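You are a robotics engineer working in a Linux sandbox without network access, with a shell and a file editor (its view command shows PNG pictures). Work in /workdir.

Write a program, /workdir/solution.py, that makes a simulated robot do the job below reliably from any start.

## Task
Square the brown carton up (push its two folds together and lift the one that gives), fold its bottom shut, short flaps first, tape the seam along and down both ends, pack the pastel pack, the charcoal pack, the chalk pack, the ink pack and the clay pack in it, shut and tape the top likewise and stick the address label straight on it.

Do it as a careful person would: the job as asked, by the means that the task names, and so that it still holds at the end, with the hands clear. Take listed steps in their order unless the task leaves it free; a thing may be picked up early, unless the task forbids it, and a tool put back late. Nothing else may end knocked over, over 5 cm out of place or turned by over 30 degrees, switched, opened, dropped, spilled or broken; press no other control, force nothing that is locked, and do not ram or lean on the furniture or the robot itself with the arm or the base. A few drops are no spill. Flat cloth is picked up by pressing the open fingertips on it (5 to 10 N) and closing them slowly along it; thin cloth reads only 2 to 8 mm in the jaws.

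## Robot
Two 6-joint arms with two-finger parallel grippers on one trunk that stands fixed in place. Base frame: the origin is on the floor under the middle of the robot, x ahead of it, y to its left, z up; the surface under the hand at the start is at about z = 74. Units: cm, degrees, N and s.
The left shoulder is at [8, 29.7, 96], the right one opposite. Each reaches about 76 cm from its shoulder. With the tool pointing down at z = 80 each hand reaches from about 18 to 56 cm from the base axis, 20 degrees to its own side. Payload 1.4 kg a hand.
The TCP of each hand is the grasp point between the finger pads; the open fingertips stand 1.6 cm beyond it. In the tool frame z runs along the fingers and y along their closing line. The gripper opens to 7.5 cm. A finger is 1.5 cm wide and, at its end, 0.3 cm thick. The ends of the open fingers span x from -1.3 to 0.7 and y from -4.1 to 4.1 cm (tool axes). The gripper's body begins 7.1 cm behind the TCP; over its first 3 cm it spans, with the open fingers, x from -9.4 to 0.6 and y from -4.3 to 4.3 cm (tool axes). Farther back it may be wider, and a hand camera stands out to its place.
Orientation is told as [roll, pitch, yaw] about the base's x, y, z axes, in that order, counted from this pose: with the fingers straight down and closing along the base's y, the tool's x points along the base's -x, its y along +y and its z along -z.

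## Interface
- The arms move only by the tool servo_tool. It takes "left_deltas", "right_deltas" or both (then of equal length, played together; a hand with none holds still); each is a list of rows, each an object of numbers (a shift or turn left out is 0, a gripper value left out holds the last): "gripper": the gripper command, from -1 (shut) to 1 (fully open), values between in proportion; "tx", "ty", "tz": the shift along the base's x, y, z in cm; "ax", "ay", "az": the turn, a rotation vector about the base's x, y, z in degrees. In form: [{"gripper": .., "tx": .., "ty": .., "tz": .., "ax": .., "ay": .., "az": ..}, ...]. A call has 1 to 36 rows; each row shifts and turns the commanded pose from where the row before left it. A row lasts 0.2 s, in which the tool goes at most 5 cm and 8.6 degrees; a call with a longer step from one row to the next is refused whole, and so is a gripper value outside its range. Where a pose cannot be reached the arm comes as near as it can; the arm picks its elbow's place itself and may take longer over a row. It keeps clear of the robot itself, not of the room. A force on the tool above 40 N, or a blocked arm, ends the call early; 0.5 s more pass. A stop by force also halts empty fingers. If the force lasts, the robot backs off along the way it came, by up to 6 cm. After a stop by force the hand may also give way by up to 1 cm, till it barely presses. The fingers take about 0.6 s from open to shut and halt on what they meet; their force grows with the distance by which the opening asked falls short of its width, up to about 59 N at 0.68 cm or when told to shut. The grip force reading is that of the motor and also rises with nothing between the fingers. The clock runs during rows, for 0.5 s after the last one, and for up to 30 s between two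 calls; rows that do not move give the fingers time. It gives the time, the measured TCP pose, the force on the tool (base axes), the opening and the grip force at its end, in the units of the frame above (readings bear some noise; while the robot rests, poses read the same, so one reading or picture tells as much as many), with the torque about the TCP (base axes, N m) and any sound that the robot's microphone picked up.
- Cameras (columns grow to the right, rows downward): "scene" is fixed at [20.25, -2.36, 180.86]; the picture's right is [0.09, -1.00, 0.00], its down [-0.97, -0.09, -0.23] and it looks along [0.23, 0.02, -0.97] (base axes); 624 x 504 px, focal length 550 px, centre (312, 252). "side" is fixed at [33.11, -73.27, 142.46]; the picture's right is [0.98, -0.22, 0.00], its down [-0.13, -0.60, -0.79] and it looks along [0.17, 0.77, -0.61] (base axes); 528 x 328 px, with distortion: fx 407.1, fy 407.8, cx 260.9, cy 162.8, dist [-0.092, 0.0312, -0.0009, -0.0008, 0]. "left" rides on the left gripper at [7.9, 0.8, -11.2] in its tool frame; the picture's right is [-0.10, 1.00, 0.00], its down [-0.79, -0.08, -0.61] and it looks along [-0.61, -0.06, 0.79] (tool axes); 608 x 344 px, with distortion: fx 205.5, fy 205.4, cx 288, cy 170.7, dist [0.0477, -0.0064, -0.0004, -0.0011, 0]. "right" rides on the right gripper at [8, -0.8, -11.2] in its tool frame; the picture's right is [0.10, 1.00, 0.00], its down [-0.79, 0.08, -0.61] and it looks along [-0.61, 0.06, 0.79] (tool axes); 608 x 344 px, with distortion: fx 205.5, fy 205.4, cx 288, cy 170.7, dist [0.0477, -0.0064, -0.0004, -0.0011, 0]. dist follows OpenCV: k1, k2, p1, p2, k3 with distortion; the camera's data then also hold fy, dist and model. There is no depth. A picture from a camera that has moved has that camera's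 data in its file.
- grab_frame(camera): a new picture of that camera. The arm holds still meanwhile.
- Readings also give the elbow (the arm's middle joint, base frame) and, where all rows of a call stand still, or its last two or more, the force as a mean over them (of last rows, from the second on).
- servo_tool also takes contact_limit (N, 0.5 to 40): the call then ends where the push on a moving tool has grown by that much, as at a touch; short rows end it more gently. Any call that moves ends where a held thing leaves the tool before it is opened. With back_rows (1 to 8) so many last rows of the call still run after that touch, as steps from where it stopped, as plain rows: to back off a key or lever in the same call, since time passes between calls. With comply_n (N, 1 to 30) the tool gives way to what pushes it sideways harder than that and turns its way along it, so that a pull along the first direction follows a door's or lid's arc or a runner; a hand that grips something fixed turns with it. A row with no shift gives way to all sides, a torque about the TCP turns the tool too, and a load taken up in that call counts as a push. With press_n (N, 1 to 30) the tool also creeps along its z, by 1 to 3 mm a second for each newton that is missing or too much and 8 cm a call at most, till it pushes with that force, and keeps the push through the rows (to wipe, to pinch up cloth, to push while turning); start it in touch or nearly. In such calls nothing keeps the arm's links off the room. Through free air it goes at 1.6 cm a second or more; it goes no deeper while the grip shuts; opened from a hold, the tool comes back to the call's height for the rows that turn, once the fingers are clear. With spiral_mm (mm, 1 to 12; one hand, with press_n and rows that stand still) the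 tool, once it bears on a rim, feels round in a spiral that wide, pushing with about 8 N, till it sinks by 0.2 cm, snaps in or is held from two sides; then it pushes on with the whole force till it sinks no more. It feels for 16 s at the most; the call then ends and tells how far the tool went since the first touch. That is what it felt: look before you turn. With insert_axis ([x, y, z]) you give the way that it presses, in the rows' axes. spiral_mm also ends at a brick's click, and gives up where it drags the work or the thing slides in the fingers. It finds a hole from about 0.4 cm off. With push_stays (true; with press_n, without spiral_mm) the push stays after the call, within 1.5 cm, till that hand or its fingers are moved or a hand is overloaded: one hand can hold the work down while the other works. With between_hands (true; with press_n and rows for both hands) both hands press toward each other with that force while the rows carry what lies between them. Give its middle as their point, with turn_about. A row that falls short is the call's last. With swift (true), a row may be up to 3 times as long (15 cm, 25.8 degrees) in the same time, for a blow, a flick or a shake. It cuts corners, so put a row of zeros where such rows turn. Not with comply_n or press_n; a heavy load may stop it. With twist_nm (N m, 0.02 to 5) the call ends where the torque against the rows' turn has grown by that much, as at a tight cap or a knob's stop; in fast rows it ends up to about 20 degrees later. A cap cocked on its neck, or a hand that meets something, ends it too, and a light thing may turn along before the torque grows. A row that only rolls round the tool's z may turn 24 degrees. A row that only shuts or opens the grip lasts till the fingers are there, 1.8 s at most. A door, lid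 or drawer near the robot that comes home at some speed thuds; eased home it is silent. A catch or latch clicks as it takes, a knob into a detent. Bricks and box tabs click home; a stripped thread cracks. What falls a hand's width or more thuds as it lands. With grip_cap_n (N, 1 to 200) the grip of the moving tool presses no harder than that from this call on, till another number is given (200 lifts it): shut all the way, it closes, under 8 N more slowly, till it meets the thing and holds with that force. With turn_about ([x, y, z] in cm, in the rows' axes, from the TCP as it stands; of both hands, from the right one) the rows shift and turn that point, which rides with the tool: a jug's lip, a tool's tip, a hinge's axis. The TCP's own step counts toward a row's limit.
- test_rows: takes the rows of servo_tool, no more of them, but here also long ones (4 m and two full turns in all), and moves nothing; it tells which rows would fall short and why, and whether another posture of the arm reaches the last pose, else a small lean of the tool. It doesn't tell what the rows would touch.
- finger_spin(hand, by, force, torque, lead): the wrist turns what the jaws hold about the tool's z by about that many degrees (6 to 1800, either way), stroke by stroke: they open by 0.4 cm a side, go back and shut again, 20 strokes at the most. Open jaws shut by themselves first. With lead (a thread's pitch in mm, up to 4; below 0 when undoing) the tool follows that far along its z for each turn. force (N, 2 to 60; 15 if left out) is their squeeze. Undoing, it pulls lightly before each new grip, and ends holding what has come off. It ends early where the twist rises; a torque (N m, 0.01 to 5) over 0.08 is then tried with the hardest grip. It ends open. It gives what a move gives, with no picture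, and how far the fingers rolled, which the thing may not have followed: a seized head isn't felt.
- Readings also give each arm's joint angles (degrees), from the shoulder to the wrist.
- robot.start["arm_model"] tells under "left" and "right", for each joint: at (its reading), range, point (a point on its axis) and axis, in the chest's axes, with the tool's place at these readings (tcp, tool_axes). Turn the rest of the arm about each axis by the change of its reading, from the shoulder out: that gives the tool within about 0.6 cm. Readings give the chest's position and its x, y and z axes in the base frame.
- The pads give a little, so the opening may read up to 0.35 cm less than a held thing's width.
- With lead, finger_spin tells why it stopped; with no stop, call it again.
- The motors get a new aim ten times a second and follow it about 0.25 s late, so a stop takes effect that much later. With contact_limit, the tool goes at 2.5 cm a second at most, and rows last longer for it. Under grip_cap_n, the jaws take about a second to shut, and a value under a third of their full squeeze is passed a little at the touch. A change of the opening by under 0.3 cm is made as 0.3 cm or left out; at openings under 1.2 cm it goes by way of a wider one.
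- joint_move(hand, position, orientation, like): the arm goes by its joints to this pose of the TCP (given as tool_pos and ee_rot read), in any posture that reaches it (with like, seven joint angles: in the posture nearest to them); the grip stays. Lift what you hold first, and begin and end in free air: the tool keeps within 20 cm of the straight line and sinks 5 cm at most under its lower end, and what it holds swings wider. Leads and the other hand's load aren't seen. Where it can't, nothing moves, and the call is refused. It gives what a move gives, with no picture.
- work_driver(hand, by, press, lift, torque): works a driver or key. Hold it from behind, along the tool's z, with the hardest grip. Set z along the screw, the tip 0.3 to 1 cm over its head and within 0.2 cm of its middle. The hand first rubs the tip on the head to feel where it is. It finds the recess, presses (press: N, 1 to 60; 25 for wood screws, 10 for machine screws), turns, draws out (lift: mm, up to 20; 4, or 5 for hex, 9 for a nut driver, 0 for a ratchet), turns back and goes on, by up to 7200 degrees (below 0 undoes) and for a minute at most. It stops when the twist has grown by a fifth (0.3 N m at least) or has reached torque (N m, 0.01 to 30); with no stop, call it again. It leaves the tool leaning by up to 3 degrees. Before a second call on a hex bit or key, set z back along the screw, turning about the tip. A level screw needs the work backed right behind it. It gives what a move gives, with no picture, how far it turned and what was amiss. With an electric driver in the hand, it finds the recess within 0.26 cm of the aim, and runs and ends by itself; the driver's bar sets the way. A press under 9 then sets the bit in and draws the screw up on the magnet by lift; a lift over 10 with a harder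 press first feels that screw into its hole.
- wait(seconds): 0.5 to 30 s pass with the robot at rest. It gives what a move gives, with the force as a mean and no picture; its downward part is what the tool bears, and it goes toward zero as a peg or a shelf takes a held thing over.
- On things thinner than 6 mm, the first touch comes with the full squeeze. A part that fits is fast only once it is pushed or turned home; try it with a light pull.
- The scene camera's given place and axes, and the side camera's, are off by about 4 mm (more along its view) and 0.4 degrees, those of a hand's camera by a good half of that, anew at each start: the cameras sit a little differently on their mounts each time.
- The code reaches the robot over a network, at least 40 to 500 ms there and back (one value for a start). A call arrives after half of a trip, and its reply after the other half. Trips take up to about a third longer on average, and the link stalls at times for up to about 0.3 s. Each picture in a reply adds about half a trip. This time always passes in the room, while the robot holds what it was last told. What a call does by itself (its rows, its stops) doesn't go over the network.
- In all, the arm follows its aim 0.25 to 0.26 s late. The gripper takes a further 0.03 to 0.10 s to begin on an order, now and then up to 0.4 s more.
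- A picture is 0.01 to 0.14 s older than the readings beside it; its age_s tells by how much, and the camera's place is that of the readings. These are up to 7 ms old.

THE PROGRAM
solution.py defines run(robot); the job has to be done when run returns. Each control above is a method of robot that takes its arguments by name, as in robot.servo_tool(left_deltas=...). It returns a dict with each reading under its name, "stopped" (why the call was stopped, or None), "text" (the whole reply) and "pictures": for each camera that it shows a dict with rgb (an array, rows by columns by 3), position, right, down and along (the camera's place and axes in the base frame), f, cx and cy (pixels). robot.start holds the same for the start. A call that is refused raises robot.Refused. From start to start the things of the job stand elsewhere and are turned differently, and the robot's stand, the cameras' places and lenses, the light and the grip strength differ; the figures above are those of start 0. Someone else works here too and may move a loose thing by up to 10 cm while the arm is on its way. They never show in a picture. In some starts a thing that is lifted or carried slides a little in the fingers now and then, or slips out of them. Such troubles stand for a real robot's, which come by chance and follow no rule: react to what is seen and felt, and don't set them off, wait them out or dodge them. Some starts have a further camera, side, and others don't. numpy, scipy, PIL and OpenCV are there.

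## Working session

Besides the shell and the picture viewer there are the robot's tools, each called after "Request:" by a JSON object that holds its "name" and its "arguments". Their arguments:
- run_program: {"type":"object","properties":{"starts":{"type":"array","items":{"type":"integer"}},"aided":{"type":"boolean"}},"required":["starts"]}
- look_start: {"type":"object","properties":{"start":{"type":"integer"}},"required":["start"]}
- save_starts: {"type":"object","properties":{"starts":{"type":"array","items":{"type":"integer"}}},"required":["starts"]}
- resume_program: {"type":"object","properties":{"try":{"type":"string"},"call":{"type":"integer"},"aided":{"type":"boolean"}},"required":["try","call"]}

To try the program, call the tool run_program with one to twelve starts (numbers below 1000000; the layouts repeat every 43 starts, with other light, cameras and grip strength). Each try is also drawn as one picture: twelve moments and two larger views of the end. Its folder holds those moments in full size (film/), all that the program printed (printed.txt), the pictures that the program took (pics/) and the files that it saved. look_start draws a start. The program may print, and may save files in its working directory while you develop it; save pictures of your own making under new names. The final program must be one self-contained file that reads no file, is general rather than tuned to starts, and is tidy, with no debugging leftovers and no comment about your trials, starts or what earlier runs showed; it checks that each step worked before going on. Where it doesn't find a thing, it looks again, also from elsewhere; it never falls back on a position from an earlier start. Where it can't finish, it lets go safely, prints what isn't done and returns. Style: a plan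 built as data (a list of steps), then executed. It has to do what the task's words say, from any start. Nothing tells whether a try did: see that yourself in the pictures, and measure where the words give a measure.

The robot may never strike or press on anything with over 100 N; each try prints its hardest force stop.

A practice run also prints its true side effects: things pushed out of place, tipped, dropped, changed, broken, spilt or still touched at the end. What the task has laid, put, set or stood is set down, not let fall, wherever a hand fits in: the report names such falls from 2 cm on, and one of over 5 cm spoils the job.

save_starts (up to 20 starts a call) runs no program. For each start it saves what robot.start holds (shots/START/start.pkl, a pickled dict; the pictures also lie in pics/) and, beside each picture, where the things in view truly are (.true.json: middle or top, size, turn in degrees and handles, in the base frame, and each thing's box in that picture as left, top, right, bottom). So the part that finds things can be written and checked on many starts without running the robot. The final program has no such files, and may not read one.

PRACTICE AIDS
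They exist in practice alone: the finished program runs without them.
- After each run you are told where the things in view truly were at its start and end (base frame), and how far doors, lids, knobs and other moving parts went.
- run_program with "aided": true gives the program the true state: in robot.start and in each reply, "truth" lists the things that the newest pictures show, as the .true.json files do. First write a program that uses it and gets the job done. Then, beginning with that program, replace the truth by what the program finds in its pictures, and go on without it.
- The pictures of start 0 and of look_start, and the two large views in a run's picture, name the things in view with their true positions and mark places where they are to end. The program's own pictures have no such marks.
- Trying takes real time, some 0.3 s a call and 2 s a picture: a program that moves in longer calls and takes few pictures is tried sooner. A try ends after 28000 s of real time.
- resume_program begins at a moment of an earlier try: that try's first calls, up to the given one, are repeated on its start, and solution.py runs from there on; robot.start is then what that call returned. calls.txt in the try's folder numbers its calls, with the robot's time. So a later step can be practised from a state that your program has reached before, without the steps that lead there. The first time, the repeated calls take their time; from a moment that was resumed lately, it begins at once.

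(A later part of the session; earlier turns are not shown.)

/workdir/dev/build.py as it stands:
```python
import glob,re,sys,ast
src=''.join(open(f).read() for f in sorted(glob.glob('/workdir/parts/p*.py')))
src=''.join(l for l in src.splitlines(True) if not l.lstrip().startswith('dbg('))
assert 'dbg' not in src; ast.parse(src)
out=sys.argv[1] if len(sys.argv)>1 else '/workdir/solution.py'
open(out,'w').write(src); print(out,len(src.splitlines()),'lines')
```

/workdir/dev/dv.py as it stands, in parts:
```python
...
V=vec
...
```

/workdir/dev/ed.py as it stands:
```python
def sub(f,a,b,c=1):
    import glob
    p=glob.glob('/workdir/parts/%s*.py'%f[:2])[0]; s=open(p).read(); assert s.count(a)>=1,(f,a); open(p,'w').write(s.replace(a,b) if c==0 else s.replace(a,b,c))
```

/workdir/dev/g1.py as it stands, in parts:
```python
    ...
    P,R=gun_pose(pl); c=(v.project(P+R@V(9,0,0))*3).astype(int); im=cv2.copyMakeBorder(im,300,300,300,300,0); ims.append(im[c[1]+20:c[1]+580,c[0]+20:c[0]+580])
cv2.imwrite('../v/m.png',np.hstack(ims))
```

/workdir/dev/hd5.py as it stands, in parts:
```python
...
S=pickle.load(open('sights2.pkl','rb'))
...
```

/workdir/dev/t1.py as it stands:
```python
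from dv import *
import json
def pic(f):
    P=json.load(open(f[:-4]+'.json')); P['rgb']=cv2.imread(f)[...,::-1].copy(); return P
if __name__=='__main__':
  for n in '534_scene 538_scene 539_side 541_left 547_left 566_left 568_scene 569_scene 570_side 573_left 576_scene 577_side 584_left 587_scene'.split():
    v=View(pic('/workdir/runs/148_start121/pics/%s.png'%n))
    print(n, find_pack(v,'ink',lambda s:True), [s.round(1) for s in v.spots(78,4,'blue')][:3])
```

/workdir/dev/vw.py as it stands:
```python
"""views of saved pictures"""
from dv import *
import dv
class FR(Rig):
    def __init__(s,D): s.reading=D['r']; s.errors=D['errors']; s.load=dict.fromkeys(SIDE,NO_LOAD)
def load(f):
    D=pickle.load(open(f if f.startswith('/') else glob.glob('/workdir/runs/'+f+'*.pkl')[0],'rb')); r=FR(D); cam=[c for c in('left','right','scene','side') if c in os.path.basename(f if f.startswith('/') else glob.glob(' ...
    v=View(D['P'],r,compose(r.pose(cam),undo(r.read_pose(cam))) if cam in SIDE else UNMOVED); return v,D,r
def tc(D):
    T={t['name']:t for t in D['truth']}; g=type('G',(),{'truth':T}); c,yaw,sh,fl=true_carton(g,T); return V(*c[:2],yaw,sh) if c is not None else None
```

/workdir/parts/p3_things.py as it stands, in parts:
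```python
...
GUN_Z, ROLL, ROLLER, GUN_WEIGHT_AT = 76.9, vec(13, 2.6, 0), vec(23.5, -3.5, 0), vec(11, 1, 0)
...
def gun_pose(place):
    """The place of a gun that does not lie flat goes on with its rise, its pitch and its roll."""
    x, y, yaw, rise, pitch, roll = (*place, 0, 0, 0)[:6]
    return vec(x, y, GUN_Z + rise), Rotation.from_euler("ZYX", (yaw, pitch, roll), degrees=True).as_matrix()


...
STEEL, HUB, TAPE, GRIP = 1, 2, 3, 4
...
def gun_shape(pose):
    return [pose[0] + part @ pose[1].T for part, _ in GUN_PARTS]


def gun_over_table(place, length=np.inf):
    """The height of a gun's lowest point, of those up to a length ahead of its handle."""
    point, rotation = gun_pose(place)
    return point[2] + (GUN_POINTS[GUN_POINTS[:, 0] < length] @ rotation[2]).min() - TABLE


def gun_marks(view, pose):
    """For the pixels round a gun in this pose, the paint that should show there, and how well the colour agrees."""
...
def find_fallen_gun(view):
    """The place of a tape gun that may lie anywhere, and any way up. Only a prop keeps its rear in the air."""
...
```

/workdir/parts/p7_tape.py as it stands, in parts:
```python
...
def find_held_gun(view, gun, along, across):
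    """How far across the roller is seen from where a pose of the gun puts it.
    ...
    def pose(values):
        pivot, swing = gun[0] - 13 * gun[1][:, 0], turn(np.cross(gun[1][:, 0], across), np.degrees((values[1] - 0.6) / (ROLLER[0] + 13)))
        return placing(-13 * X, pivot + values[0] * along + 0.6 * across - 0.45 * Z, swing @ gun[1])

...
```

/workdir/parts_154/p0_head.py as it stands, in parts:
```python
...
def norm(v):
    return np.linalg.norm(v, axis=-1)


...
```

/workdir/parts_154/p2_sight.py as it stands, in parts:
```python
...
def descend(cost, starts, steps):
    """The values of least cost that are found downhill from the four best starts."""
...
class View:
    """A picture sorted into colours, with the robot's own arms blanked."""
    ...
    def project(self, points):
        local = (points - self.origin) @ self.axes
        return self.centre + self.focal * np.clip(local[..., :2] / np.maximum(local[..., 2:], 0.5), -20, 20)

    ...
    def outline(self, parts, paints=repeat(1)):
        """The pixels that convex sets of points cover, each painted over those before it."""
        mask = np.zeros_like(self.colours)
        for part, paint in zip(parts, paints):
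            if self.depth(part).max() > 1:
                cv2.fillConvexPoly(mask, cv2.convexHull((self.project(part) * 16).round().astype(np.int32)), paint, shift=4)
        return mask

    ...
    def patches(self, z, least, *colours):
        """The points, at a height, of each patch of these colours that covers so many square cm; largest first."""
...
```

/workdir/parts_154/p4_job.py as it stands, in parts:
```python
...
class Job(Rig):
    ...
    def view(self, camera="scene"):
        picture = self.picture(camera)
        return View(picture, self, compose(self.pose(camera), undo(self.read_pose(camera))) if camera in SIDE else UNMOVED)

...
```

View /workdir/v/m.png

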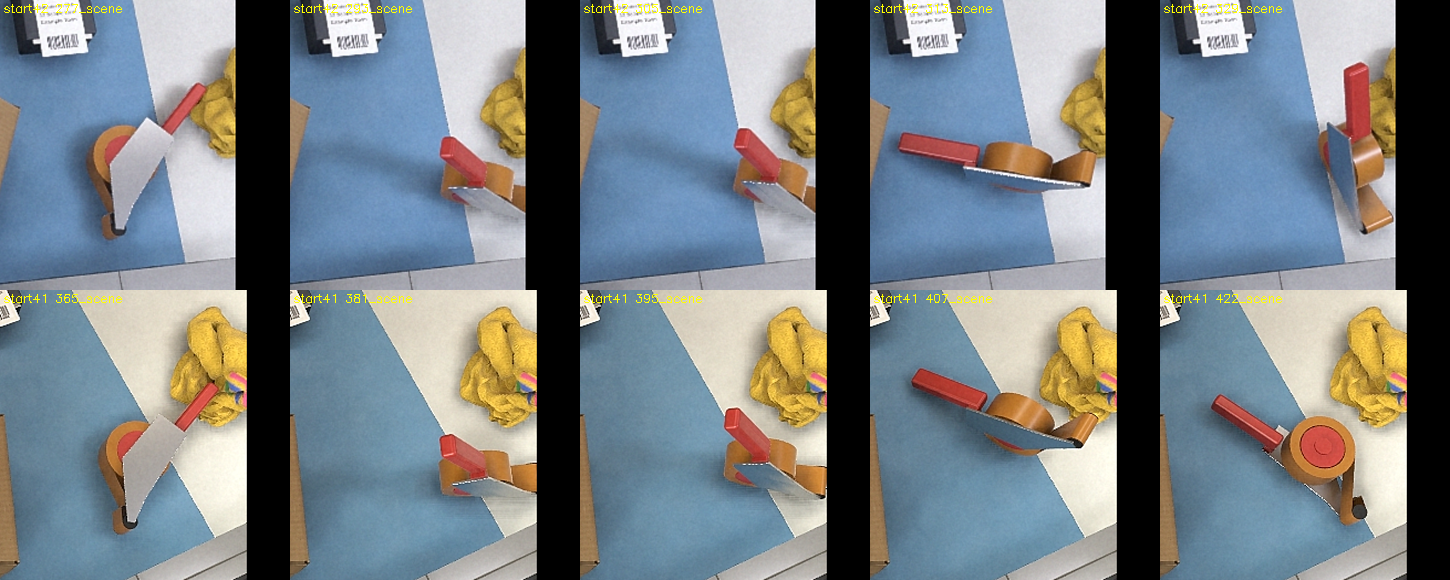

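View /workdir/runs/157_start41/film.png

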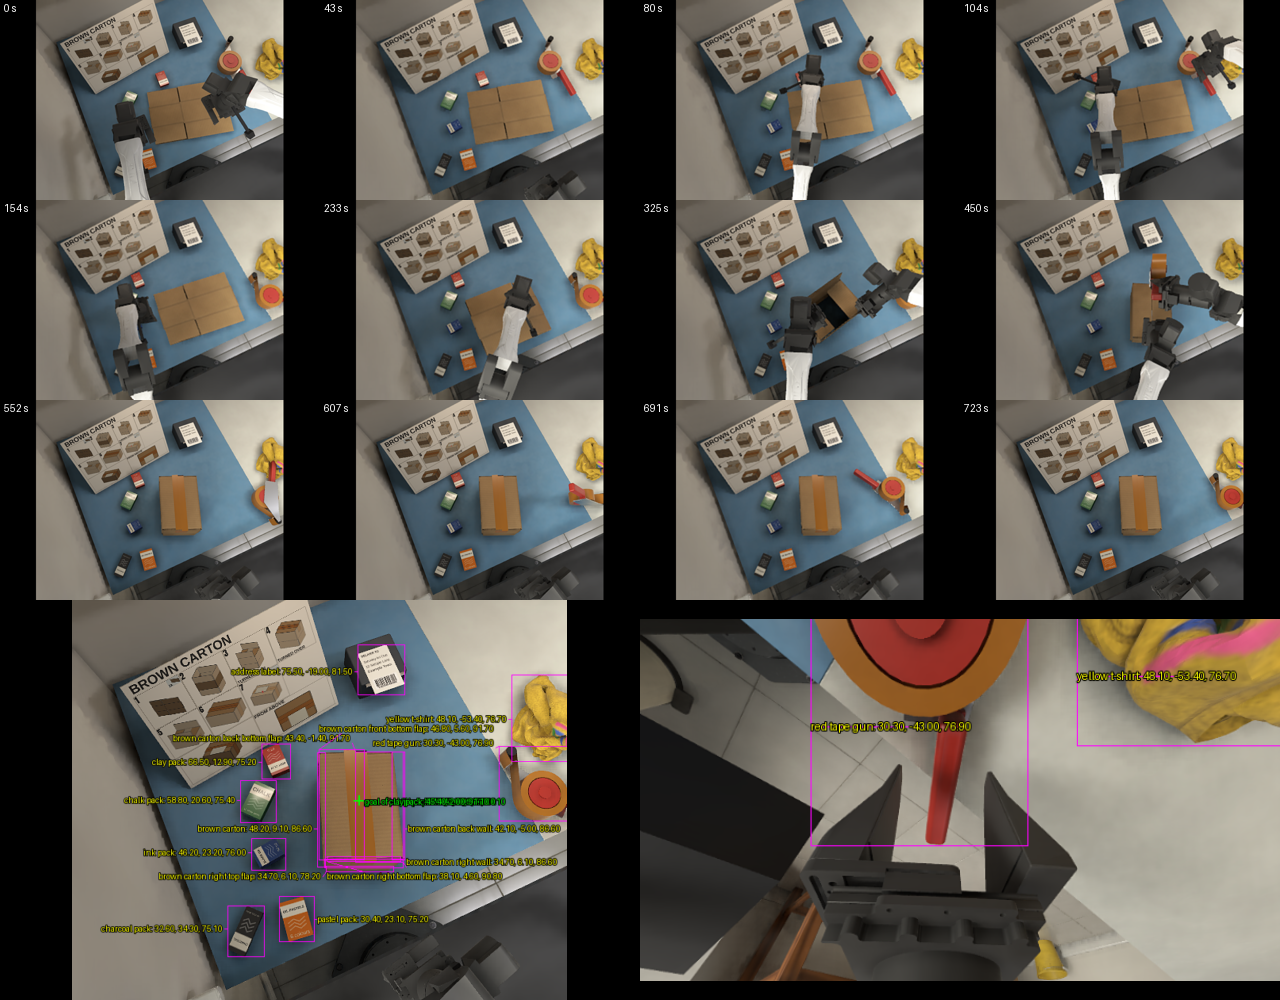

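```bash
cd /workdir/dev; export OMP_NUM_THREADS=1; python3 - <<'E'
from dv import *
for p in range(-30,70,5):
    rise=-gun_over_table((0,0,0,0,p,-90)); pl=(0,0,0,rise,p,-90); pt,R=gun_pose(pl)
    print(p,round(rise,1),'rear',round(gun_over_table(pl,8),1),'cg',round((pt+R@GUN_WEIGHT_AT)[2]-TABLE,2))
E
grep -n "def line" -A14 ../parts/p1_motion.py; grep -n "def park" -A12 ../parts/*.py
```

```text
-30 1.1 rear 0.0 cg 8.63
-25 0.7 rear 0.0 cg 7.32
-20 0.3 rear 0.1 cg 6.04
-15 1.5 rear 1.8 cg 6.31
-10 2.7 rear 2.8 cg 6.53
-5 3.8 rear 3.4 cg 6.7
0 4.9 rear 4.0 cg 6.82
5 6.1 rear 4.7 cg 7.05
10 7.2 rear 5.4 cg 7.22
15 8.3 rear 6.1 cg 7.34
20 9.2 rear 6.7 cg 7.41
25 10.2 rear 7.4 cg 7.58
30 11.2 rear 8.0 cg 7.69
35 12.0 rear 8.3 cg 7.74
40 12.7 rear 8.6 cg 7.73
45 13.4 rear 9.0 cg 7.83
50 14.0 rear 9.4 cg 7.86
55 15.3 rear 10.4 cg 8.64
60 16.7 rear 11.7 cg 9.61
65 18.0 rear 12.8 cg 10.51
280:    def line(self, hand, *poses, width=None, **options):
281-        return self.follow({hand: poses}, widths=None if width is None else {hand: width}, **options)
282-
283-    def shift(self, hand, by, **options):
284-        return self.line(hand, shifted(self.aim[hand], by), **options)
285-
286-    def grip(self, hand, width, **options):
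287-        if self.line(hand, self.aim[hand], width=width, hold=3, may_stop=True, **options):
288-            self.wait(0.5)
289-
290-    def settle(self, hand, point, within=0.2, tries=2):
291-        """Takes out what friction and load leave between the tool and a point."""
292-        for _ in range(tries):
293-            error = point - self.pose(hand)[0]
294-            if norm(error) > within:
../parts/p4_job.py:60:    def park(self, *hands):
../parts/p4_job.py-61-        for hand in hands:
../parts/p4_job.py-62-            if norm(self.aim[hand][0] - PARKED[hand][0]) > 3:
../parts/p4_job.py-63-                self.travel(hand, PARKED[hand])
../parts/p4_job.py-64-
../parts/p4_job.py-65-    def room(self, hand, poses, width=0, ignore=()):
../parts/p4_job.py-66-        """The least joint margin and the least gap of an arm at these poses."""
../parts/p4_job.py-67-        q, margins = inverse(hand, *stacked(poses))
../parts/p4_job.py-68-        return margins.min(), self.clearance(hand, q, width, ignore, other=False).min() if margins.min() > 0 else 0
../parts/p4_job.py-69-
../parts/p4_job.py-70-    def gap(self, points, *ignore):
../parts/p4_job.py-71-        return min(block_distance(solid, points).min() for name, solid in self.solids.items() if not name.startswith(("table", *ignore)))
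../parts/p4_job.py-72-
```

```bash
cd /workdir/dev; export OMP_NUM_THREADS=1; cat > e.py <<'E'
from ed import sub
sub('p3','''        unlikely = max(40 * lift, -150 * lift) + 15 * gun_over_table(place, 8)
''','''        off_nose = norm(values[4:] - vec(*ON_NOSE)) / 4
        unlikely = max(40 * lift, -150 * lift) + 15 * min(gun_over_table(place, 8), off_nose)
''')
sub('p3','''((-28, -90), (5, -90), (0, 0), (-7, 90), (-4, 180), (20, 180))''','''((-28, -90), (5, -90), ON_NOSE, (0, 0), (-7, 90), (-4, 180), (20, 180))''')
sub('p3','Only a prop keeps its rear in the air.','Mostly its rear is down, or it stands on its nose.')
sub('p3','''GUN_POINTS = ''','''ON_NOSE = (49, -90)  # the pitch and roll of a gun that stands on its roll and its roller
GUN_POINTS = ''')
E
python3 e.py; cat > g4.py <<'E'
from dv import *
import vw
from t1 import pic
L=[('156_start42/pics/293',(37.3,-31.4,251)),('156_start42/pics/305',(38.2,-32.2,246)),('156_start42/pics/329',(46.2,-37,198)),('157_start41/pics/381',(36.8,-29.1,247)),('157_start41/pics/395',(40,-30,234)),('156_start42/pics/313',(43.8,-19.4,246,.3)),('157_start41/pics/407',(55.6,-26.9,211,.3)),('154_start41/pics/362',0),('154_start42/pics/270',0)]
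for f,T in L:
    t=time.time(); p=find_fallen_gun(View(pic('/workdir/runs/%s_scene.png'%f))); print(f,None if p is None else p.round(1),T,'%.1f'%(time.time()-t))
for f in ('155_start42/p008_s13_scene','141_start45/p024_d1_scene','141_start45/p026_d1_scene','146_start51/p019_d0_scene','146_start51/p020_d0_scene','147_start49/p017_d0_side','145_start81/p009_d0_scene','141_start44/p017_d0_scene','141_start43/p016_d0_scene','147_start51/p019_d0_scene'):
    p=find_fallen_gun(vw.load('/workdir/runs/%s.pkl'%f)[0]); print(f,None if p is None else p.round(1))
E
python3 g4.py
```

```text
156_start42/pics/293 [ 36.3 -33.4 242.8  12.3  27.6 -76.5] (37.3, -31.4, 251) 3.6
156_start42/pics/305 [ 40.2 -37.  187.5   2.6 -46.7 -72.5] (38.2, -32.2, 246) 3.5
156_start42/pics/329 [ 49.3 -42.6 167.9   1.9 -15.2 -77. ] (46.2, -37, 198) 3.6
157_start41/pics/381 [ 35.3 -31.7 230.1  10.2  24.1 -84.4] (36.8, -29.1, 247) 3.1
157_start41/pics/395 [ 38.5 -31.9 222.5  11.1  26.7 -71.7] (40, -30, 234) 3.1
156_start42/pics/313 [ 43.5 -19.5 247.9   0.6 -19.5 -84.9] (43.8, -19.4, 246, 0.3) 3.3
157_start41/pics/407 [ 54.7 -26.5 209.2   0.7 -23.7 -86.3] (55.6, -26.9, 211, 0.3) 3.9
154_start41/pics/362 [ 28.3 -36.   17.4   0.6 -23.6 -91.2] 0 4.2
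154_start42/pics/270 [ 48.6 -18.4 235.5   0.9 -23.9 -78.3] 0 3.5
155_start42/p008_s13_scene [ 33.  -18.9 322.4   0.8 -25.9 -92.7]
141_start45/p024_d1_scene [ 58.4 -20.5 139.4  11.3  30.3 -94.2]
141_start45/p026_d1_scene [ 61.2 -21.4 144.1   5.   -0.2 -92.5]
146_start51/p019_d0_scene [ 37.  -27.1  42.3  11.8  32.3 -82.8]
146_start51/p020_d0_scene [ 37.2 -27.6  44.5  11.3  29.8 -83.1]
147_start49/p017_d0_side [ 37.4 -29.7  34.    7.2   8.5 -79.4]
145_start81/p009_d0_scene [ 39.6 -31.7  34.9   0.6 -23.5 -91.1]
141_start44/p017_d0_scene [ 49.3 -43.6 100.3   0.7 -18.5 -89.6]
141_start43/p016_d0_scene [ 85.1 -40.6 161.8   0.7 -23.1 -83.4]
147_start51/p019_d0_scene [ 27.1 -22.7 167.6   3.4   9.6 190.5]
```

```bash
cd /workdir/dev; export OMP_NUM_THREADS=1; sed -n 50,112p ../parts/p3_things.py; grep -n "def descend" -A22 ../parts/*.py | cut -d- -f3-; cat > g5.py <<'E'
from dv import *
from t1 import pic
L=[('156_start42/pics/293',(37.3,-31.4,251)),('156_start42/pics/305',(38.2,-32.2,246)),('156_start42/pics/329',(46.2,-37,198)),('157_start41/pics/381',(36.8,-29.1,247)),('157_start41/pics/395',(40,-30,234))]
ims=[]
for f,T in L:
    P=pic('/workdir/runs/%s_scene.png'%f); v=View(P)
    pl=descend(lambda p:-np.maximum(gun_marks(v,gun_pose((*p,13.9,49,-90)))[1],-2).sum(),[V(*T)],(1,1,4)); pl=(*pl,13.9,49,-90)
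    paints,marks=gun_marks(v,gun_pose(pl)); print(np.round(pl,1),np.maximum(marks,-2).sum(),[(np.sum(paints==k),np.mean(marks[paints==k]>0)) for k in(GRIP,TAPE)],[v.project(p.mean(0)) for p in v.patches(GUN_Z,5,'red')], v.project(gun_pose(pl)[0]))
    im=cv2.resize(P['rgb'][:,:,::-1].copy(),None,fx=2,fy=2)
    for part in gun_shape(gun_pose(pl)):
        cv2.polylines(im,[cv2.convexHull((2*v.project(part)).astype(np.int32))],True,(0,255,0),1)
    ims.append(im[440:880,950:])
cv2.imwrite('../v/m.png',np.hstack(ims))
E
python3 g5.py
```

```text
def prism(outline, low, high):
    return np.array([(x, y, z) for x, y in outline for z in (low, high)])


STEEL, HUB, TAPE, GRIP = 1, 2, 3, 4
GUN_PARTS = [(prism([(5.5, -1.8), (5.5, 3.8), (16, 3.8), (23.7, -3.3), (23, -4.4)], -2.9, -2.6), STEEL), (disc(ROLL, 3.6, -2.5, -2.4), HUB),
             (prism([(18, 4), (18, 3), (24.7, -3.5), (23.5, -4.7)], -2.4, 2.4), TAPE), (disc(ROLL, 5.3, -2.4, 2.4), TAPE),
             (corners(HANDLE), GRIP), (disc(ROLL, 3.6, 2.4, 2.7), HUB)]
ON_NOSE = (49, -90)  # the pitch and roll of a gun that stands on its roll and its roller
GUN_POINTS = np.vstack([part for part, _ in GUN_PARTS])
RED = colour_weights(-1.5, red=2, orange=-0.5)
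PAINT_WEIGHTS = np.array([0 * RED, colour_weights(-0.7, grey=0.3, white=0.2, dark=0.2), RED,
                          colour_weights(-1, orange=1, brown=0.1, yellow=-0.4), RED])


def gun_shape(pose):
    return [pose[0] + part @ pose[1].T for part, _ in GUN_PARTS]


def gun_over_table(place, length=np.inf):
    """The height of a gun's lowest point, of those up to a length ahead of its handle."""
    point, rotation = gun_pose(place)
    return point[2] + (GUN_POINTS[GUN_POINTS[:, 0] < length] @ rotation[2]).min() - TABLE


def gun_marks(view, pose):
    """For the pixels round a gun in this pose, the paint that should show there, and how well the colour agrees."""
    order = 1 if (view.origin - pose[0]) @ pose[1][:, 2] > 0 else -1
    paints = view.outline(gun_shape(pose)[::order], [paint for _, paint in GUN_PARTS][::order])
    left, top, wide, high = cv2.boundingRect(paints)
    paints, colours = (image[top:top + high, left:left + wide] for image in (paints, view.colours))
    return paints * (colours != HIDDEN), PAINT_WEIGHTS[paints, colours]


def label_shape(place, z=LABEL_Z):
    return [corners(standing(place, LABEL, z))]


def middle(points):
    return points[:, :2].mean(0)


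def find_flat(view, near=None):
    """The place of the flat carton; its yaw runs along its length, to the left."""
    weights = view.weights(brown=1, mat=-1)
    spots = [near[:2]] if near is not None else [middle(p) for p in view.patches(TABLE, 60, "brown") if middle(p)[0] < 70]
    starts = [(x + dx, y + dy, yaw) for x, y in spots[:3] for dx in (-4, 0, 4) for dy in (-4, 0, 4) for yaw in range(50, 131, 10)]
    if starts:
        place = view.fit([(flat_shape, weights)], starts, (2, 2, 5))
        rim = on(place, [(21.5 * side, 4 * i, 1) for side in (-1, 1) for i in range(-2, 3)]
                 + [(5 * i, 15.5 * side, 1) for side in (-1, 1) for i in range(-3, 4)], TABLE)
        if view.share(flat_shape(place), "brown")[0] > 0.85 and np.mean(view.colour_at(rim) == "brown") < 0.2:
            return place
    return None


def axes(place):
    """The ways along the carton to its left end, and across it away from the robot."""
    return turn(Z, place[2]) @ X, turn(Z, place[2]) @ -Y


def tube_shape(place):
../parts/p2_sight.py:53:def descend(cost, starts, steps):
    """The values of least cost that are found downhill from the four best starts."""
    def refine(values, scale):
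        simplex = values + scale * np.vstack([np.zeros(len(steps)), np.diag(steps)])
        return minimize(cost, values, method="Nelder-Mead", options=dict(initial_simplex=simplex, xatol=0.1 * scale, fatol=1e9)).x

    best = min((refine(values, 1) for values in sorted((vec(*start) for start in starts), key=cost)[:4]), key=cost)
    return refine(refine(best, 0.5), 0.25)


class View:
    """A picture sorted into colours, with the robot's own arms blanked."""

    def __init__(self, picture, rig=None, correction=UNMOVED):
        rotation = Rotation.from_matrix(np.array([picture[name] for name in ("right", "down", "along")]).T).as_matrix()
        self.origin, self.axes = compose(correction, (vec(*picture["position"]), rotation))
        self.focal = vec(picture["f"], picture.get("fy", picture["f"]))
        self.centre = vec(picture["cx"], picture["cy"])
        self.rgb = picture["rgb"]
        if "dist" in picture:
            matrix = np.array([(self.focal[0], 0, self.centre[0]), (0, self.focal[1], self.centre[1]), (0, 0, 1)])
            self.rgb = cv2.undistort(self.rgb, matrix, vec(*picture["dist"]))
        self.colours = colour_map(self.rgb)
[ 36.6 -31.5 251.6  13.9  49.  -90. ] 1404.7 [(np.int64(538), np.float64(0.9349442379182156)), (np.int64(1565), np.float64(0.6287539936102237))] [array([573.54, 259.57]), array([320.52, 198.33])] [572.63 259.2 ]
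[ 37.8 -32.4 244.7  13.9  49.  -90. ] 1521.5 [(np.int64(640), np.float64(0.88125)), (np.int64(1506), np.float64(0.6460823373173971))] [array([576.98, 254.21]), array([320.32, 198.22])] [576.09 252.69]
[ 45.7 -37.  196.7  13.9  49.  -90. ] 1823.5 [(np.int64(1207), np.float64(0.8574979287489644)), (np.int64(1938), np.float64(0.7672858617131063))] [array([592.64, 210.02]), array([320.49, 198.32])] [591.92 208.64]
[ 36.1 -28.8 246.6  13.9  49.  -90. ] 1530.8999 [(np.int64(557), np.float64(0.8761220825852782)), (np.int64(2156), np.float64(0.6901669758812616))] [array([558.54, 229.83]), array([253.54, 194.99]), array([263.13, 217.64])] [557.69 228.28]
[ 39.2 -29.5 234.2  13.9  49.  -90. ] 1789.3999 [(np.int64(841), np.float64(0.8727705112960761)), (np.int64(2182), np.float64(0.7259395050412466))] [array([553.18, 210.74]), array([253.56, 195.05]), array([263.22, 217.6 ])] [552.02 209.92]
```

View /workdir/v/m.png

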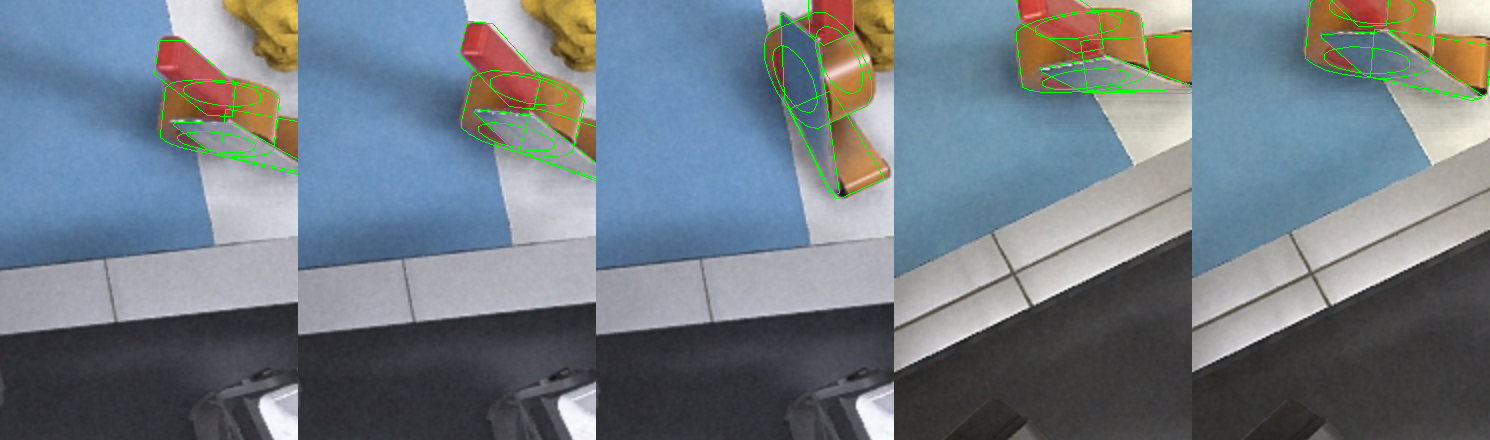

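```bash
cd /workdir/dev; export OMP_NUM_THREADS=1; cat > e.py <<'E'
from ed import sub
sub('p3','''    order = 1 if (view.origin - pose[0]) @ pose[1][:, 2] > 0 else -1
    paints = view.outline(gun_shape(pose)[::order], [paint for _, paint in GUN_PARTS][::order])
''','''    ahead, _, above = (view.origin - pose[0]) @ pose[1] > (7, 0, 0)
    far_to_near = ((0, 1, 2, 3, 4, 5) if ahead != above else (0, 1, 4, 3, 2, 5))[::1 if above else -1]
    shape = gun_shape(pose)
    paints = view.outline([shape[i] for i in far_to_near], [GUN_PARTS[i][1] for i in far_to_near])
''')
E
python3 e.py; grep -n "gun_marks" ../parts/*.py | cut -c1-120; python3 g4.py
```

```text
../parts/p3_things.py:76:def gun_marks(view, pose):
../parts/p3_things.py:216:        return unlikely - np.maximum(gun_marks(view, gun_pose(place))[1], worst).sum()
../parts/p3_things.py:224:        paints, marks = gun_marks(view, gun_pose(lying(*values)))
../parts/p7_tape.py:272:        paints, marks = gun_marks(view, pose(values))
../parts/p7_tape.py:276:    paints, marks = gun_marks(view, pose(best))
156_start42/pics/293 [ 36.9 -31.4 250.7  14.   49.6 -88.9] (37.3, -31.4, 251) 4.1
156_start42/pics/305 [ 37.8 -32.3 245.7  14.1  49.8 -89.1] (38.2, -32.2, 246) 3.8
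156_start42/pics/329 [ 45.8 -36.9 197.6  14.   49.7 -88. ] (46.2, -37, 198) 3.1
157_start41/pics/381 [ 36.2 -28.7 247.   14.1  49.7 -88.5] (36.8, -29.1, 247) 3.4
157_start41/pics/395 [ 39.2 -29.5 234.8  14.1  49.5 -87.1] (40, -30, 234) 3.7
156_start42/pics/313 [ 43.5 -19.5 247.9   0.6 -19.5 -84.9] (43.8, -19.4, 246, 0.3) 3.5
157_start41/pics/407 [ 54.7 -26.5 209.2   0.7 -23.7 -86.3] (55.6, -26.9, 211, 0.3) 3.6
154_start41/pics/362 [ 28.3 -36.   17.4   0.6 -23.6 -91.2] 0 4.1
154_start42/pics/270 [ 48.6 -18.4 235.5   0.9 -23.9 -78.3] 0 4.3
155_start42/p008_s13_scene [ 33.  -18.9 322.4   0.8 -25.9 -92.7]
141_start45/p024_d1_scene [ 58.4 -20.5 139.4  11.3  30.3 -94.2]
141_start45/p026_d1_scene [ 57.3 -20.1 136.9  12.8  39.8 -94.3]
146_start51/p019_d0_scene [ 37.  -27.1  42.3  11.8  32.3 -82.8]
146_start51/p020_d0_scene [ 37.  -28.1  45.5  10.5  25.2 -82.9]
147_start49/p017_d0_side [ 36.5 -31.7  39.5  10.7  26.4 -84. ]
145_start81/p009_d0_scene [ 39.6 -31.7  34.9   0.6 -23.5 268.8]
141_start44/p017_d0_scene [ 49.3 -43.6 100.3   0.7 -18.5 -89.6]
141_start43/p016_d0_scene [ 85.  -40.6 161.5   0.7 -23.5 -84.4]
147_start51/p019_d0_scene [  28.7  -20.2  175.1    8.3   24.5 -159. ]
```

```bash
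cd /workdir/dev; sed -n 236,345p ../parts/p7_tape.py; grep -l "roller" *.py | head -20
```

```text
def hold_seam(job):
    """Presses both long flaps flat with the open fingers of the left hand."""
    for _ in range(3):
        job.travel("left", seam_pose(job, 8), width=OPEN, hold=1)
        if not job.moved("carton"):
            break
    if astray(job.places["carton"][:3], vec(*job.work, TAPING_YAW)) > 2.2:
        raise Failed("the carton has been moved")
    job.line("left", seam_pose(job, 4.5), hold=1)
    job.settle("left", seam_pose(job, 4.5)[0])
    correction, force = 0 * Z, 10 if job.flaps["near"] == 90 else 17
    for up, share, width in ((3, 0.3, OPEN), (2, 0.55, OPEN), (1, 0.77, OPEN), (0.3, 1, OPEN), (0, 1, 6.2), (0, 1, 5)):
        job.line("left", pushing("left", shifted(seam_pose(job, up), correction), FACE, -share * force * Z), width=width, speed=1)
        error = job.pose("left")[0] - seam_pose(job, up)[0]
        correction -= 0.6 * error * (1, 1, 0)
        dbg(job, "seam", error @ np.array([*axes(job.places["carton"]), Z]).T, "truth")
        if norm(error[:2]) > 3 or up + error[2] < -1.5:
            raise Failed("the fingers slid off the long flaps")
    gap = on(job.places["carton"], [(s, b, LID) for s in (-3.4, 0) for b in (-4.5, 4.5)], job.crease)
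    inside, count = job.view().share([gap], "mat", "green", "blue", "red")
    dbg(job, "lid", 100 * inside, count)
    if error[2] > 1.5 or count > 200 and inside > 0.15:
        raise Failed("a long flap stayed open", back=2)


def find_held_gun(view, gun, along, across):
    """How far across the roller is seen from where a pose of the gun puts it.

    Under its weight the gun swings about a point over its handle.
    """
    def pose(values):
        pivot, swing = gun[0] - 13 * gun[1][:, 0], turn(np.cross(gun[1][:, 0], across), np.degrees((values[1] - 0.6) / (ROLLER[0] + 13)))
        return placing(-13 * X, pivot + values[0] * along + 0.6 * across - 0.45 * Z, swing @ gun[1])

    def cost(values):
        paints, marks = gun_marks(view, pose(values))
        return 10 * values[0] ** 2 + 3 * (values[1] - HANGING) ** 2 - marks[paints != STEEL].sum()

    best = descend(cost, product((-1, 0, 1), (-3, -1, 1)), (1, 1))
    paints, marks = gun_marks(view, pose(best))
    return best[1] if np.sum(paints == TAPE) > 250 and np.mean(marks[paints == TAPE] > 0) > 0.6 else None


class Roller:
    """Guides the gun's roller in the plane of the seam: s along it from the carton's middle, up from the lid.

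    The gun's weight makes it hang towards the robot: by the lag, which the joints read, and by an offset, which they do not.
    """

    def __init__(self, job):
        self.job, self.lag, self.offset = job, 0, HANGING
        self.origin = at_height(job.places["carton"], job.crease + LID)
        self.along, self.across = axes(job.places["carton"])

    def sight(self, trust):
        """Looks how far to the side the gun hangs in the hand."""
        seen = find_held_gun(self.job.view(), compose(self.job.pose("right"), undo(REVERSED)), self.along, self.across)
        dbg(self.job, "sight", seen, self.offset)
        if seen is not None:
            self.offset += trust * (np.clip(seen, -3.5, 2) - self.offset)

    def aim(self, s, up, tilt, ahead=0, lift=0):
        """The hand's aim; the gun is held a little steeper where the wrist would meet the robot's body."""
        point = self.origin + s * self.along + up * Z + (0.6 * self.lag - self.offset) * self.across
        for steep in range(0, 9):
            gun = placing(ROLLER, point, frame(-self.across, -cos(tilt + steep) * self.along - sin(tilt + steep) * Z))
            aim = carrying(compose(gun, REVERSED), REVERSED, 2.5, ahead * self.along + lift * Z)
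            if body_gap("right", told("right", *aim, self.job.errors["right"]), hand_balls(2)) > 1.4:
                break
        return aim

    def go(self, *steps, speed=0.8):
        """Goes through steps of (s, up, the gun's tilt, force ahead, force up), and tells where the roller is."""
        self.job.line("right", *[self.aim(*step) for step in steps], speed=speed, spin=4)
        at = self.job.spot("right", in_hand(REVERSED, ROLLER)) - self.origin
        dbg(self.job, "roller", vec(*steps[-1]), vec(at @ self.along, at[2], at @ self.across), self.lag, None, "roller")
        if abs(at @ self.along - steps[-1][0]) < 2:
            self.lag = np.clip(0.6 * self.lag - self.offset - at @ self.across, -4, 4)
        return at @ self.along, at[2]


def tape_up_first_end(job, roller):
    """Rolls up the far end wall and over its edge. Where no tape is heard to run, it starts again a little to one side."""
    job.travel("right", roller.aim(-17, 6, 45), hold=2)
    place = job.places["carton"]
    if not job.failures and job.moved("carton", 2.2):
        raise Failed("the carton has been moved")
    job.note("carton", place)
    roller.sight(0.9)
    roller.go((-16.5, 5, 60), (-15.5, 3.5, 76), speed=2)
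    roller.go((-16, -2.5, 76), speed=2)
    roller.offset += 0.3 * (job.crease == UPRIGHT)
    low = -8.7 - roller.go((-15.7, -2.5, 76))[1]
    for roller.offset, last in zip(roller.offset + vec(0, -1.3, 1.3, 0), (False, False, False, True)):
        roller.go((-15.7, -2.5, 76), (-15.5, low, 76))
        wall, up = roller.go((-12.6, low, 76, 3), (-12.6, low, 76, 7))
        job.sounds, roller.lag = "", roller.lag - 0.8
        for height in np.arange(up + 2, 8, 1.2):
            below_edge = len(job.sounds)
            s, up = roller.go((wall, height, np.interp(up, (-4, 0), (76, 71)), 6 if up < -1.5 else 4.5, 3))
            if s > wall + 1 or not last and up > -1.8 and "rip" not in job.sounds:
                break
        if s > wall + 1:
            break
    over_edge, roller.origin = len(job.sounds), roller.origin + np.clip(up - 2.2, 0, 4) * Z
    roller.origin += np.clip(roller.go((wall + 2, 1.7, 69), (wall + 2, 1.2, 69, 0, -6))[1] - 1.2, -1.5, 0) * Z
    roller.sight(0.5)
    for s in np.linspace(wall + 2, -4.6, 4)[1:]:
        if roller.go((s, 1.2, 69, 0.5, -7))[0] < s - 3:
dv.py
e1.py
hd.py
hd4.py
hd6.py
reach_anchor2.py
rips.py
rol.py
rol2.py
rol3.py
rol4.py
s_e.py
s_f.py
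stage_b2.py
ts.py
```

```bash
cd /workdir/dev; ls -t hd*.py; cat hd6.py; grep -l find_held_gun *.py
```

```text
hd6.py
hd5.py
hd4.py
hd3.py
hd2.py
hd.py
from hd5 import *
import re
num=lambda s:[float(x) for x in re.findall(r'-?\d+\.?\d*',s)]
out=[]
for s in S:
    if s['s']>-10 or s['run'][:3] not in('137','138','139'): continue
    T=open('/workdir/runs/%s/log.txt'%s['run']).read(); i=T.index('[%d t'%s['n']+'',0); seg=T[re.search(r'\[%d t\d+\] sight'%s['n'],T).start():].split('=====')[0]
    top='tape the top' in T[:i].split('=====')[-1]
    rows=[(num(m[1]),num(m[2]),num(m[3])) for m in re.finditer(r'roller \[(.*?)\] \[(.*?)\] .*?true \[(.*?)\]',seg)]
    k=fit(s['view'],s['gun'],*s['A'][:2],**V_['fallen'])[0]; used=-0.7+0.8*(np.clip(float(s['seen']),-3.5,2)+0.7)+0.7*(top and s['run'][:3]=='139')
    G=[[r for r in rows if r[0][0]<-10 and len(r[0])==5 and r[0][4]==3 and lo<r[1][1]<hi] for lo,hi in((-9,-5),(-5,-1))]+[[r for r in rows if r[0][2]==69 and lo<r[0][0]<hi and len(r[0])==5] for lo,hi in((-12,-7.5),(-7.5,0))]+[[r for r in rows if r[0][0]==-1]]
    if all(G) and len(rows)<45: out.append([top]+[np.mean([r[2][2] for r in g])+used-k for g in G]+[np.mean([r[2][2] for r in g])+used-(-0.8+0.85*(k+0.8)) for g in G])
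out=np.array(out)
for top in(0,1):
    a=out[(out[:,0]==top)&(abs(out[:,1])<3),1:]; print(top,len(a),'\n',a.mean(0),'\n',a.std(0),'\n',a.min(0),'\n',a.max(0))
gunfit2.py
hs.py
mock2.py
```

```bash
cd /workdir/dev; export OMP_NUM_THREADS=1; head -8 hd5.py | cut -c1-250; cat > hd7.py <<'E'
from hd5 import *
G=find_held_gun.__globals__; new=G['gun_marks']
def old(view, pose):
    order = 1 if (view.origin - pose[0]) @ pose[1][:, 2] > 0 else -1
    paints = view.outline(gun_shape(pose)[::order], [paint for _, paint in GUN_PARTS][::order])
    left, top, wide, high = cv2.boundingRect(paints)
    paints, colours = (image[top:top + high, left:left + wide] for image in (paints, view.colours))
    return paints * (colours != HIDDEN), PAINT_WEIGHTS[paints, colours]
print(len(S),S[0].keys()); R=[]
for s in S[::max(1,len(S)//70)]:
    r=[]
    for f in(old,new):
        G['gun_marks']=f; x=find_held_gun(s['view'],s['gun'],*s['A'][:2]); r.append(np.nan if x is None else x)
    R.append(r)
R=np.array(R); d=R[:,1]-R[:,0]; print(np.isnan(R).sum(0),np.nanmean(d),np.nanstd(d),np.sort(d).round(2))
E
time python3 hd7.py
```

```text
from vw import *
S=pickle.load(open('sights2.pkl','rb'))
def fit(view,gun,along,across,W,droop=1,prior=(10,3),parts=GUN_PARTS,dz=0.45):
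    order = 1 if (view.origin - gun[0]) @ gun[1][:, 2] > 0 else -1
    def painted(values):
        shape=[gun[0]+part@gun[1].T+values[0]*along-dz*Z+np.outer(np.interp(part[:,0],(-13,26),(0.62,1.07*values[1]-0.04)),across) for part,_ in parts]
        return view.outline(shape[::order],[p for _,p in parts][::order])
    def cost(values):
364 dict_keys(['p', 'run', 'n', 'T', 'at', 's', 'seen', 'true_roller', 'true_box', 'est', 'nominal', 'H', 'R', 'view', 'gun', 'A', 'dH', 'dRoll', 'dRoller', 'rot'])
[0 0] -0.0025576238762842467 0.03036670207374642 [-0.11 -0.1  -0.1  -0.07 -0.06 -0.04 -0.04 -0.02 -0.02 -0.02 -0.   -0.    0.    0.    0.    0.    0.    0.    0.    0.    0.    0.    0.    0.    0.    0.    0.    0.    0.    0.    0.    0.    0.    0.    0.    0.
  0.    0.    0.    0.    0.    0.    0.    0.    0.    0.    0.    0.    0.    0.    0.    0.    0.    0.    0.    0.    0.    0.    0.    0.    0.    0.    0.01  0.02  0.02  0.02  0.03  0.03  0.03  0.03  0.03  0.06
  0.11]
real	0m10.291s
user	0m10.060s
sys	0m0.188s
```

Request:
{"name": "resume_program", "arguments": {"try": "154_start41", "call": 310, "aided": true}}

```text
start 41: the program ran to its end; ended at 674 s after 55 calls; force stops 0; side effects: none; picture: runs/158_start41/film.png
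truly, at the start (base frame, cm): brown carton middle [44.5, 4.0, 74.2], turned -104.0 degrees; pastel pack middle [30.4, 23.1, 75.2], turned -98.0 degrees; brown carton inside top [40.2, 5.1, 81.8], turned -104.0 degrees; charcoal pack middle [32.6, 34.3, 75.1], turned 43.0 degrees; chalk pack middle [58.8, 20.6, 75.4], turned -138.0 degrees; ink pack middle [46.2, 23.2, 76.0], turned 6.0 degrees; clay pack middle [62.3, 1.9, 75.2], turned 87.0 degrees; address label middle [75.5, -19.0, 81.5], turned -94.0 degrees; brown carton back bottom flap middle [32.2, -8.3, 75.1], turned to 0.0 degrees (shut 90.0, open 0.0); brown carton back wall middle [40.8, -10.5, 75.1], turned to 178.0 degrees (shut 90.0, open 0.0); brown carton left bottom flap middle [37.2, 9.5, 74.8], turned to 0.0 degrees (shut 90.0, open 0.0); brown carton front bottom flap middle [35.9, 6.2, 74.2], turned to 0.0 degrees (shut 90.0, open 0.0); brown carton back top flap middle [49.5, -12.7, 75.1], turned to 0.0 degrees (shut 90.0, open 0.0); brown carton left wall middle [45.4, 7.4, 74.8], turned to 2.0 degrees (shut 90.0, open 0.0); brown carton front top flap middle [53.2, 1.8, 74.2], turned to 0.0 degrees (shut 90.0, open 0.0); brown carton left top flap middle [53.6, 5.3, 74.8], turned to 0.0 degrees (shut 90.0, open 0.0)
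truly, at the end (base frame, cm): brown carton middle [48.2, 9.1, 86.6], turned 159.0 degrees; pastel pack middle [30.4, 23.1, 75.2], turned -98.0 degrees; brown carton inside top [45.4, 2.0, 91.1], turned 159.0 degrees; charcoal pack middle [32.6, 34.3, 75.1], turned 43.0 degrees; chalk pack middle [58.8, 20.6, 75.4], turned -138.0 degrees; ink pack middle [46.2, 23.2, 76.0], turned 6.0 degrees; clay pack middle [66.5, 12.9, 75.2], turned 89.0 degrees; address label middle [75.5, -19.0, 81.5], turned -94.0 degrees; red tape gun middle [30.7, -42.3, 76.9], turned 47.0 degrees; yellow t-shirt middle [48.1, -53.4, 76.7], its own corners (two of the hem, then the upper outer ends) [[48.9, -64.7, 74.2], [51.6, -50.6, 74.1], [43.1, -51.9, 74.1], [51.3, -57.4, 76.1]], the middle of its top edge [47.4, -61.5, 77.9], 21% lying open; brown carton right wall middle [34.7, 6.1, 86.6], turned to 87.5 degrees (shut 90.0, open 0.0); brown carton right bottom flap middle [38.1, 4.6, 90.8], turned to 97.9 degrees (shut 90.0, open 0.0); brown carton right top flap middle [34.7, 6.1, 78.2], turned to 0.0 degrees (shut 90.0, open 0.0); brown carton back bottom flap middle [43.4, -1.4, 91.7], turned to 90.4 degrees (shut 90.0, open 0.0); brown carton front bottom flap middle [46.8, 5.6, 91.7], turned to 90.5 degrees (shut 90.0, open 0.0); brown carton back wall middle [42.1, -5.0, 86.6], turned to 92.5 degrees (shut 90.0, open 0.0)
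truly, parts that move: brown carton back bottom flap turns from 90 (shut) to 0 (open) degrees: 0 at the start, 0 to 90.4 on the way, 90.4 at the end; brown carton back wall turns from 90 (shut) to 0 (open) degrees: 178 at the start, 92.5 to 178 on the way, 92.5 at the end; brown carton left bottom flap turns from 90 (shut) to 0 (open) degrees: 0 at the start, 0 to 98.6 on the way, 98.6 at the end; brown carton front bottom flap turns from 90 (shut) to 0 (open) degrees: 0 at the start, 0 to 90.5 on the way, 90.5 at the end; brown carton back top flap turns from 90 (shut) to 0 (open) degrees: 0 at the start, 0 to 1 on the way, 1 at the end; brown carton left wall turns from 90 (shut) to 0 (open) degrees: 2 at the start, 2 to 87.5 on the way, 87.5 at the end; brown carton front top flap turns from 90 (shut) to 0 (open) degrees: 0 at the start, 0 to 0 on the way, 0 at the end; brown carton left top flap turns from 90 (shut) to 0 (open) degrees: 0 at the start, 0 to 0.2 on the way, 0.2 at the end
```

```bash
cd /workdir; cut -c1-200 runs/158_start41/log.txt | sed -n 12,70p
```

```text
===== 13 lay the gun down
[5 t540] seek gun [ 42.  -47.1 144.4  -0.2  -1.2 182.3] true [ 42.8 -47.4   0.2] 146.0 tilt 179
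[5 t540] rejoin right [0. 0. 0.] [0. 0. 0.] 
[8 t566] dragged [ 32.9 -37.5  79.7] [0.6 0.  0.2] [ 0.  0. -1.] 
[11 t571] seek gun [ 43.1 -42.8 113.4  -0.   -0.2 182.3] true [ 43.7 -43.2   0. ] 114.0 tilt 180
[18 t585] gun taken 2.2 [3.5 0.  0.8] [0. 0. 1.] [ 1.  0. -0.] [-0.1  0.  -0.3] 
[19 t587] lifted 
   route right [19] clearance [-0.9  1.7  2.2  4.3  4.3  2.8  4.1  4.   3.6  2.9  1.2]
[22 t597] gun down [ 48.  -22.  225.    3.8  -6.  -96. ] [-0.2 -0.1  0.2] 
[26 t608] seek gun [ 42.  -13.2 253.1   0.4 -20.4 -83.9] true [ 42.6 -13.1   0.3] -108.0 tilt 90
[31 t622] gun taken 3.4 [ 1.5  0.8 -0. ] [-0.5  0.9 -0. ] [ 0.9  0.5 -0. ] [-0.   0.3 -0. ] 
[32 t624] lifted 
[35 t631] gun down [ 48.  -26.  210.    1.8   0.  -18. ] [-0.1  0.3  0.8] 
[39 t640] seek gun [  47.6  -27.6 -137.9] err [-0.6  0.5  1.1]
[41 t650] seek gun [  47.4  -28.1 -138.1] err [-0.8  0.   0.9]
[47 t658] gun taken 2.2 [ 5.   0.  -0.8] [ 0.4  0.  -0.9] [ 0.9 -0.   0.4] [ 0.   0.1 -0.1] 
[48 t660] lifted 
   route right [48] clearance [-1.9 -0.   2.2  3.1  3.4  3.2  3.5  3.5  2.5  1.7  1.2]
[51 t670] gun down [ 24. -50.  39.] [-0.4 -0.5  0. ] 
CHECKPOINT 13 call 53 t 673.4
SHIRT {'name': 'yellow t-shirt', 'centre': [48.1, -53.4, 76.7], 'corners': [[39.5, -48.0, 75.0], [44.3, -63.4, 75.4], [60.7, -58.1, 74.2], [48.5, -42.9, 74.1]], 'top_z': 83.0, 'own_corners': [[48.9, -
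```

```bash
cd /workdir; python3 dev/build.py && python3 dev/lint.py solution.py; rm -rf parts_159; cp -r parts parts_159; cd dev; export OMP_NUM_THREADS=1; (time python3 mock2.py 3) 2>&1 | tail -12; ls ../runs | grep -E "start1(5|6|7)[0-9]$"; ls ../shots | sort -n | tail -3
```

```text
/workdir/solution.py 2685 lines
unused const _
unused def run
unused attr back 29
longest line 140 over 140: 0
25 tape the top 95 {}
26 lay the gun down again 13 {}
27 check the top's tape 43 {}
28 take the label 13 {}
29 lay the label on 21 {'lay_label:mr': 0.8}
30 press the label down 56 {}
31 put the gun back 22 {}
3 f18 W[41  0] |29 lay_label:mr 0.8 t1019

real	0m26.972s
user	0m25.833s
sys	0m1.020s
37
38
39
```

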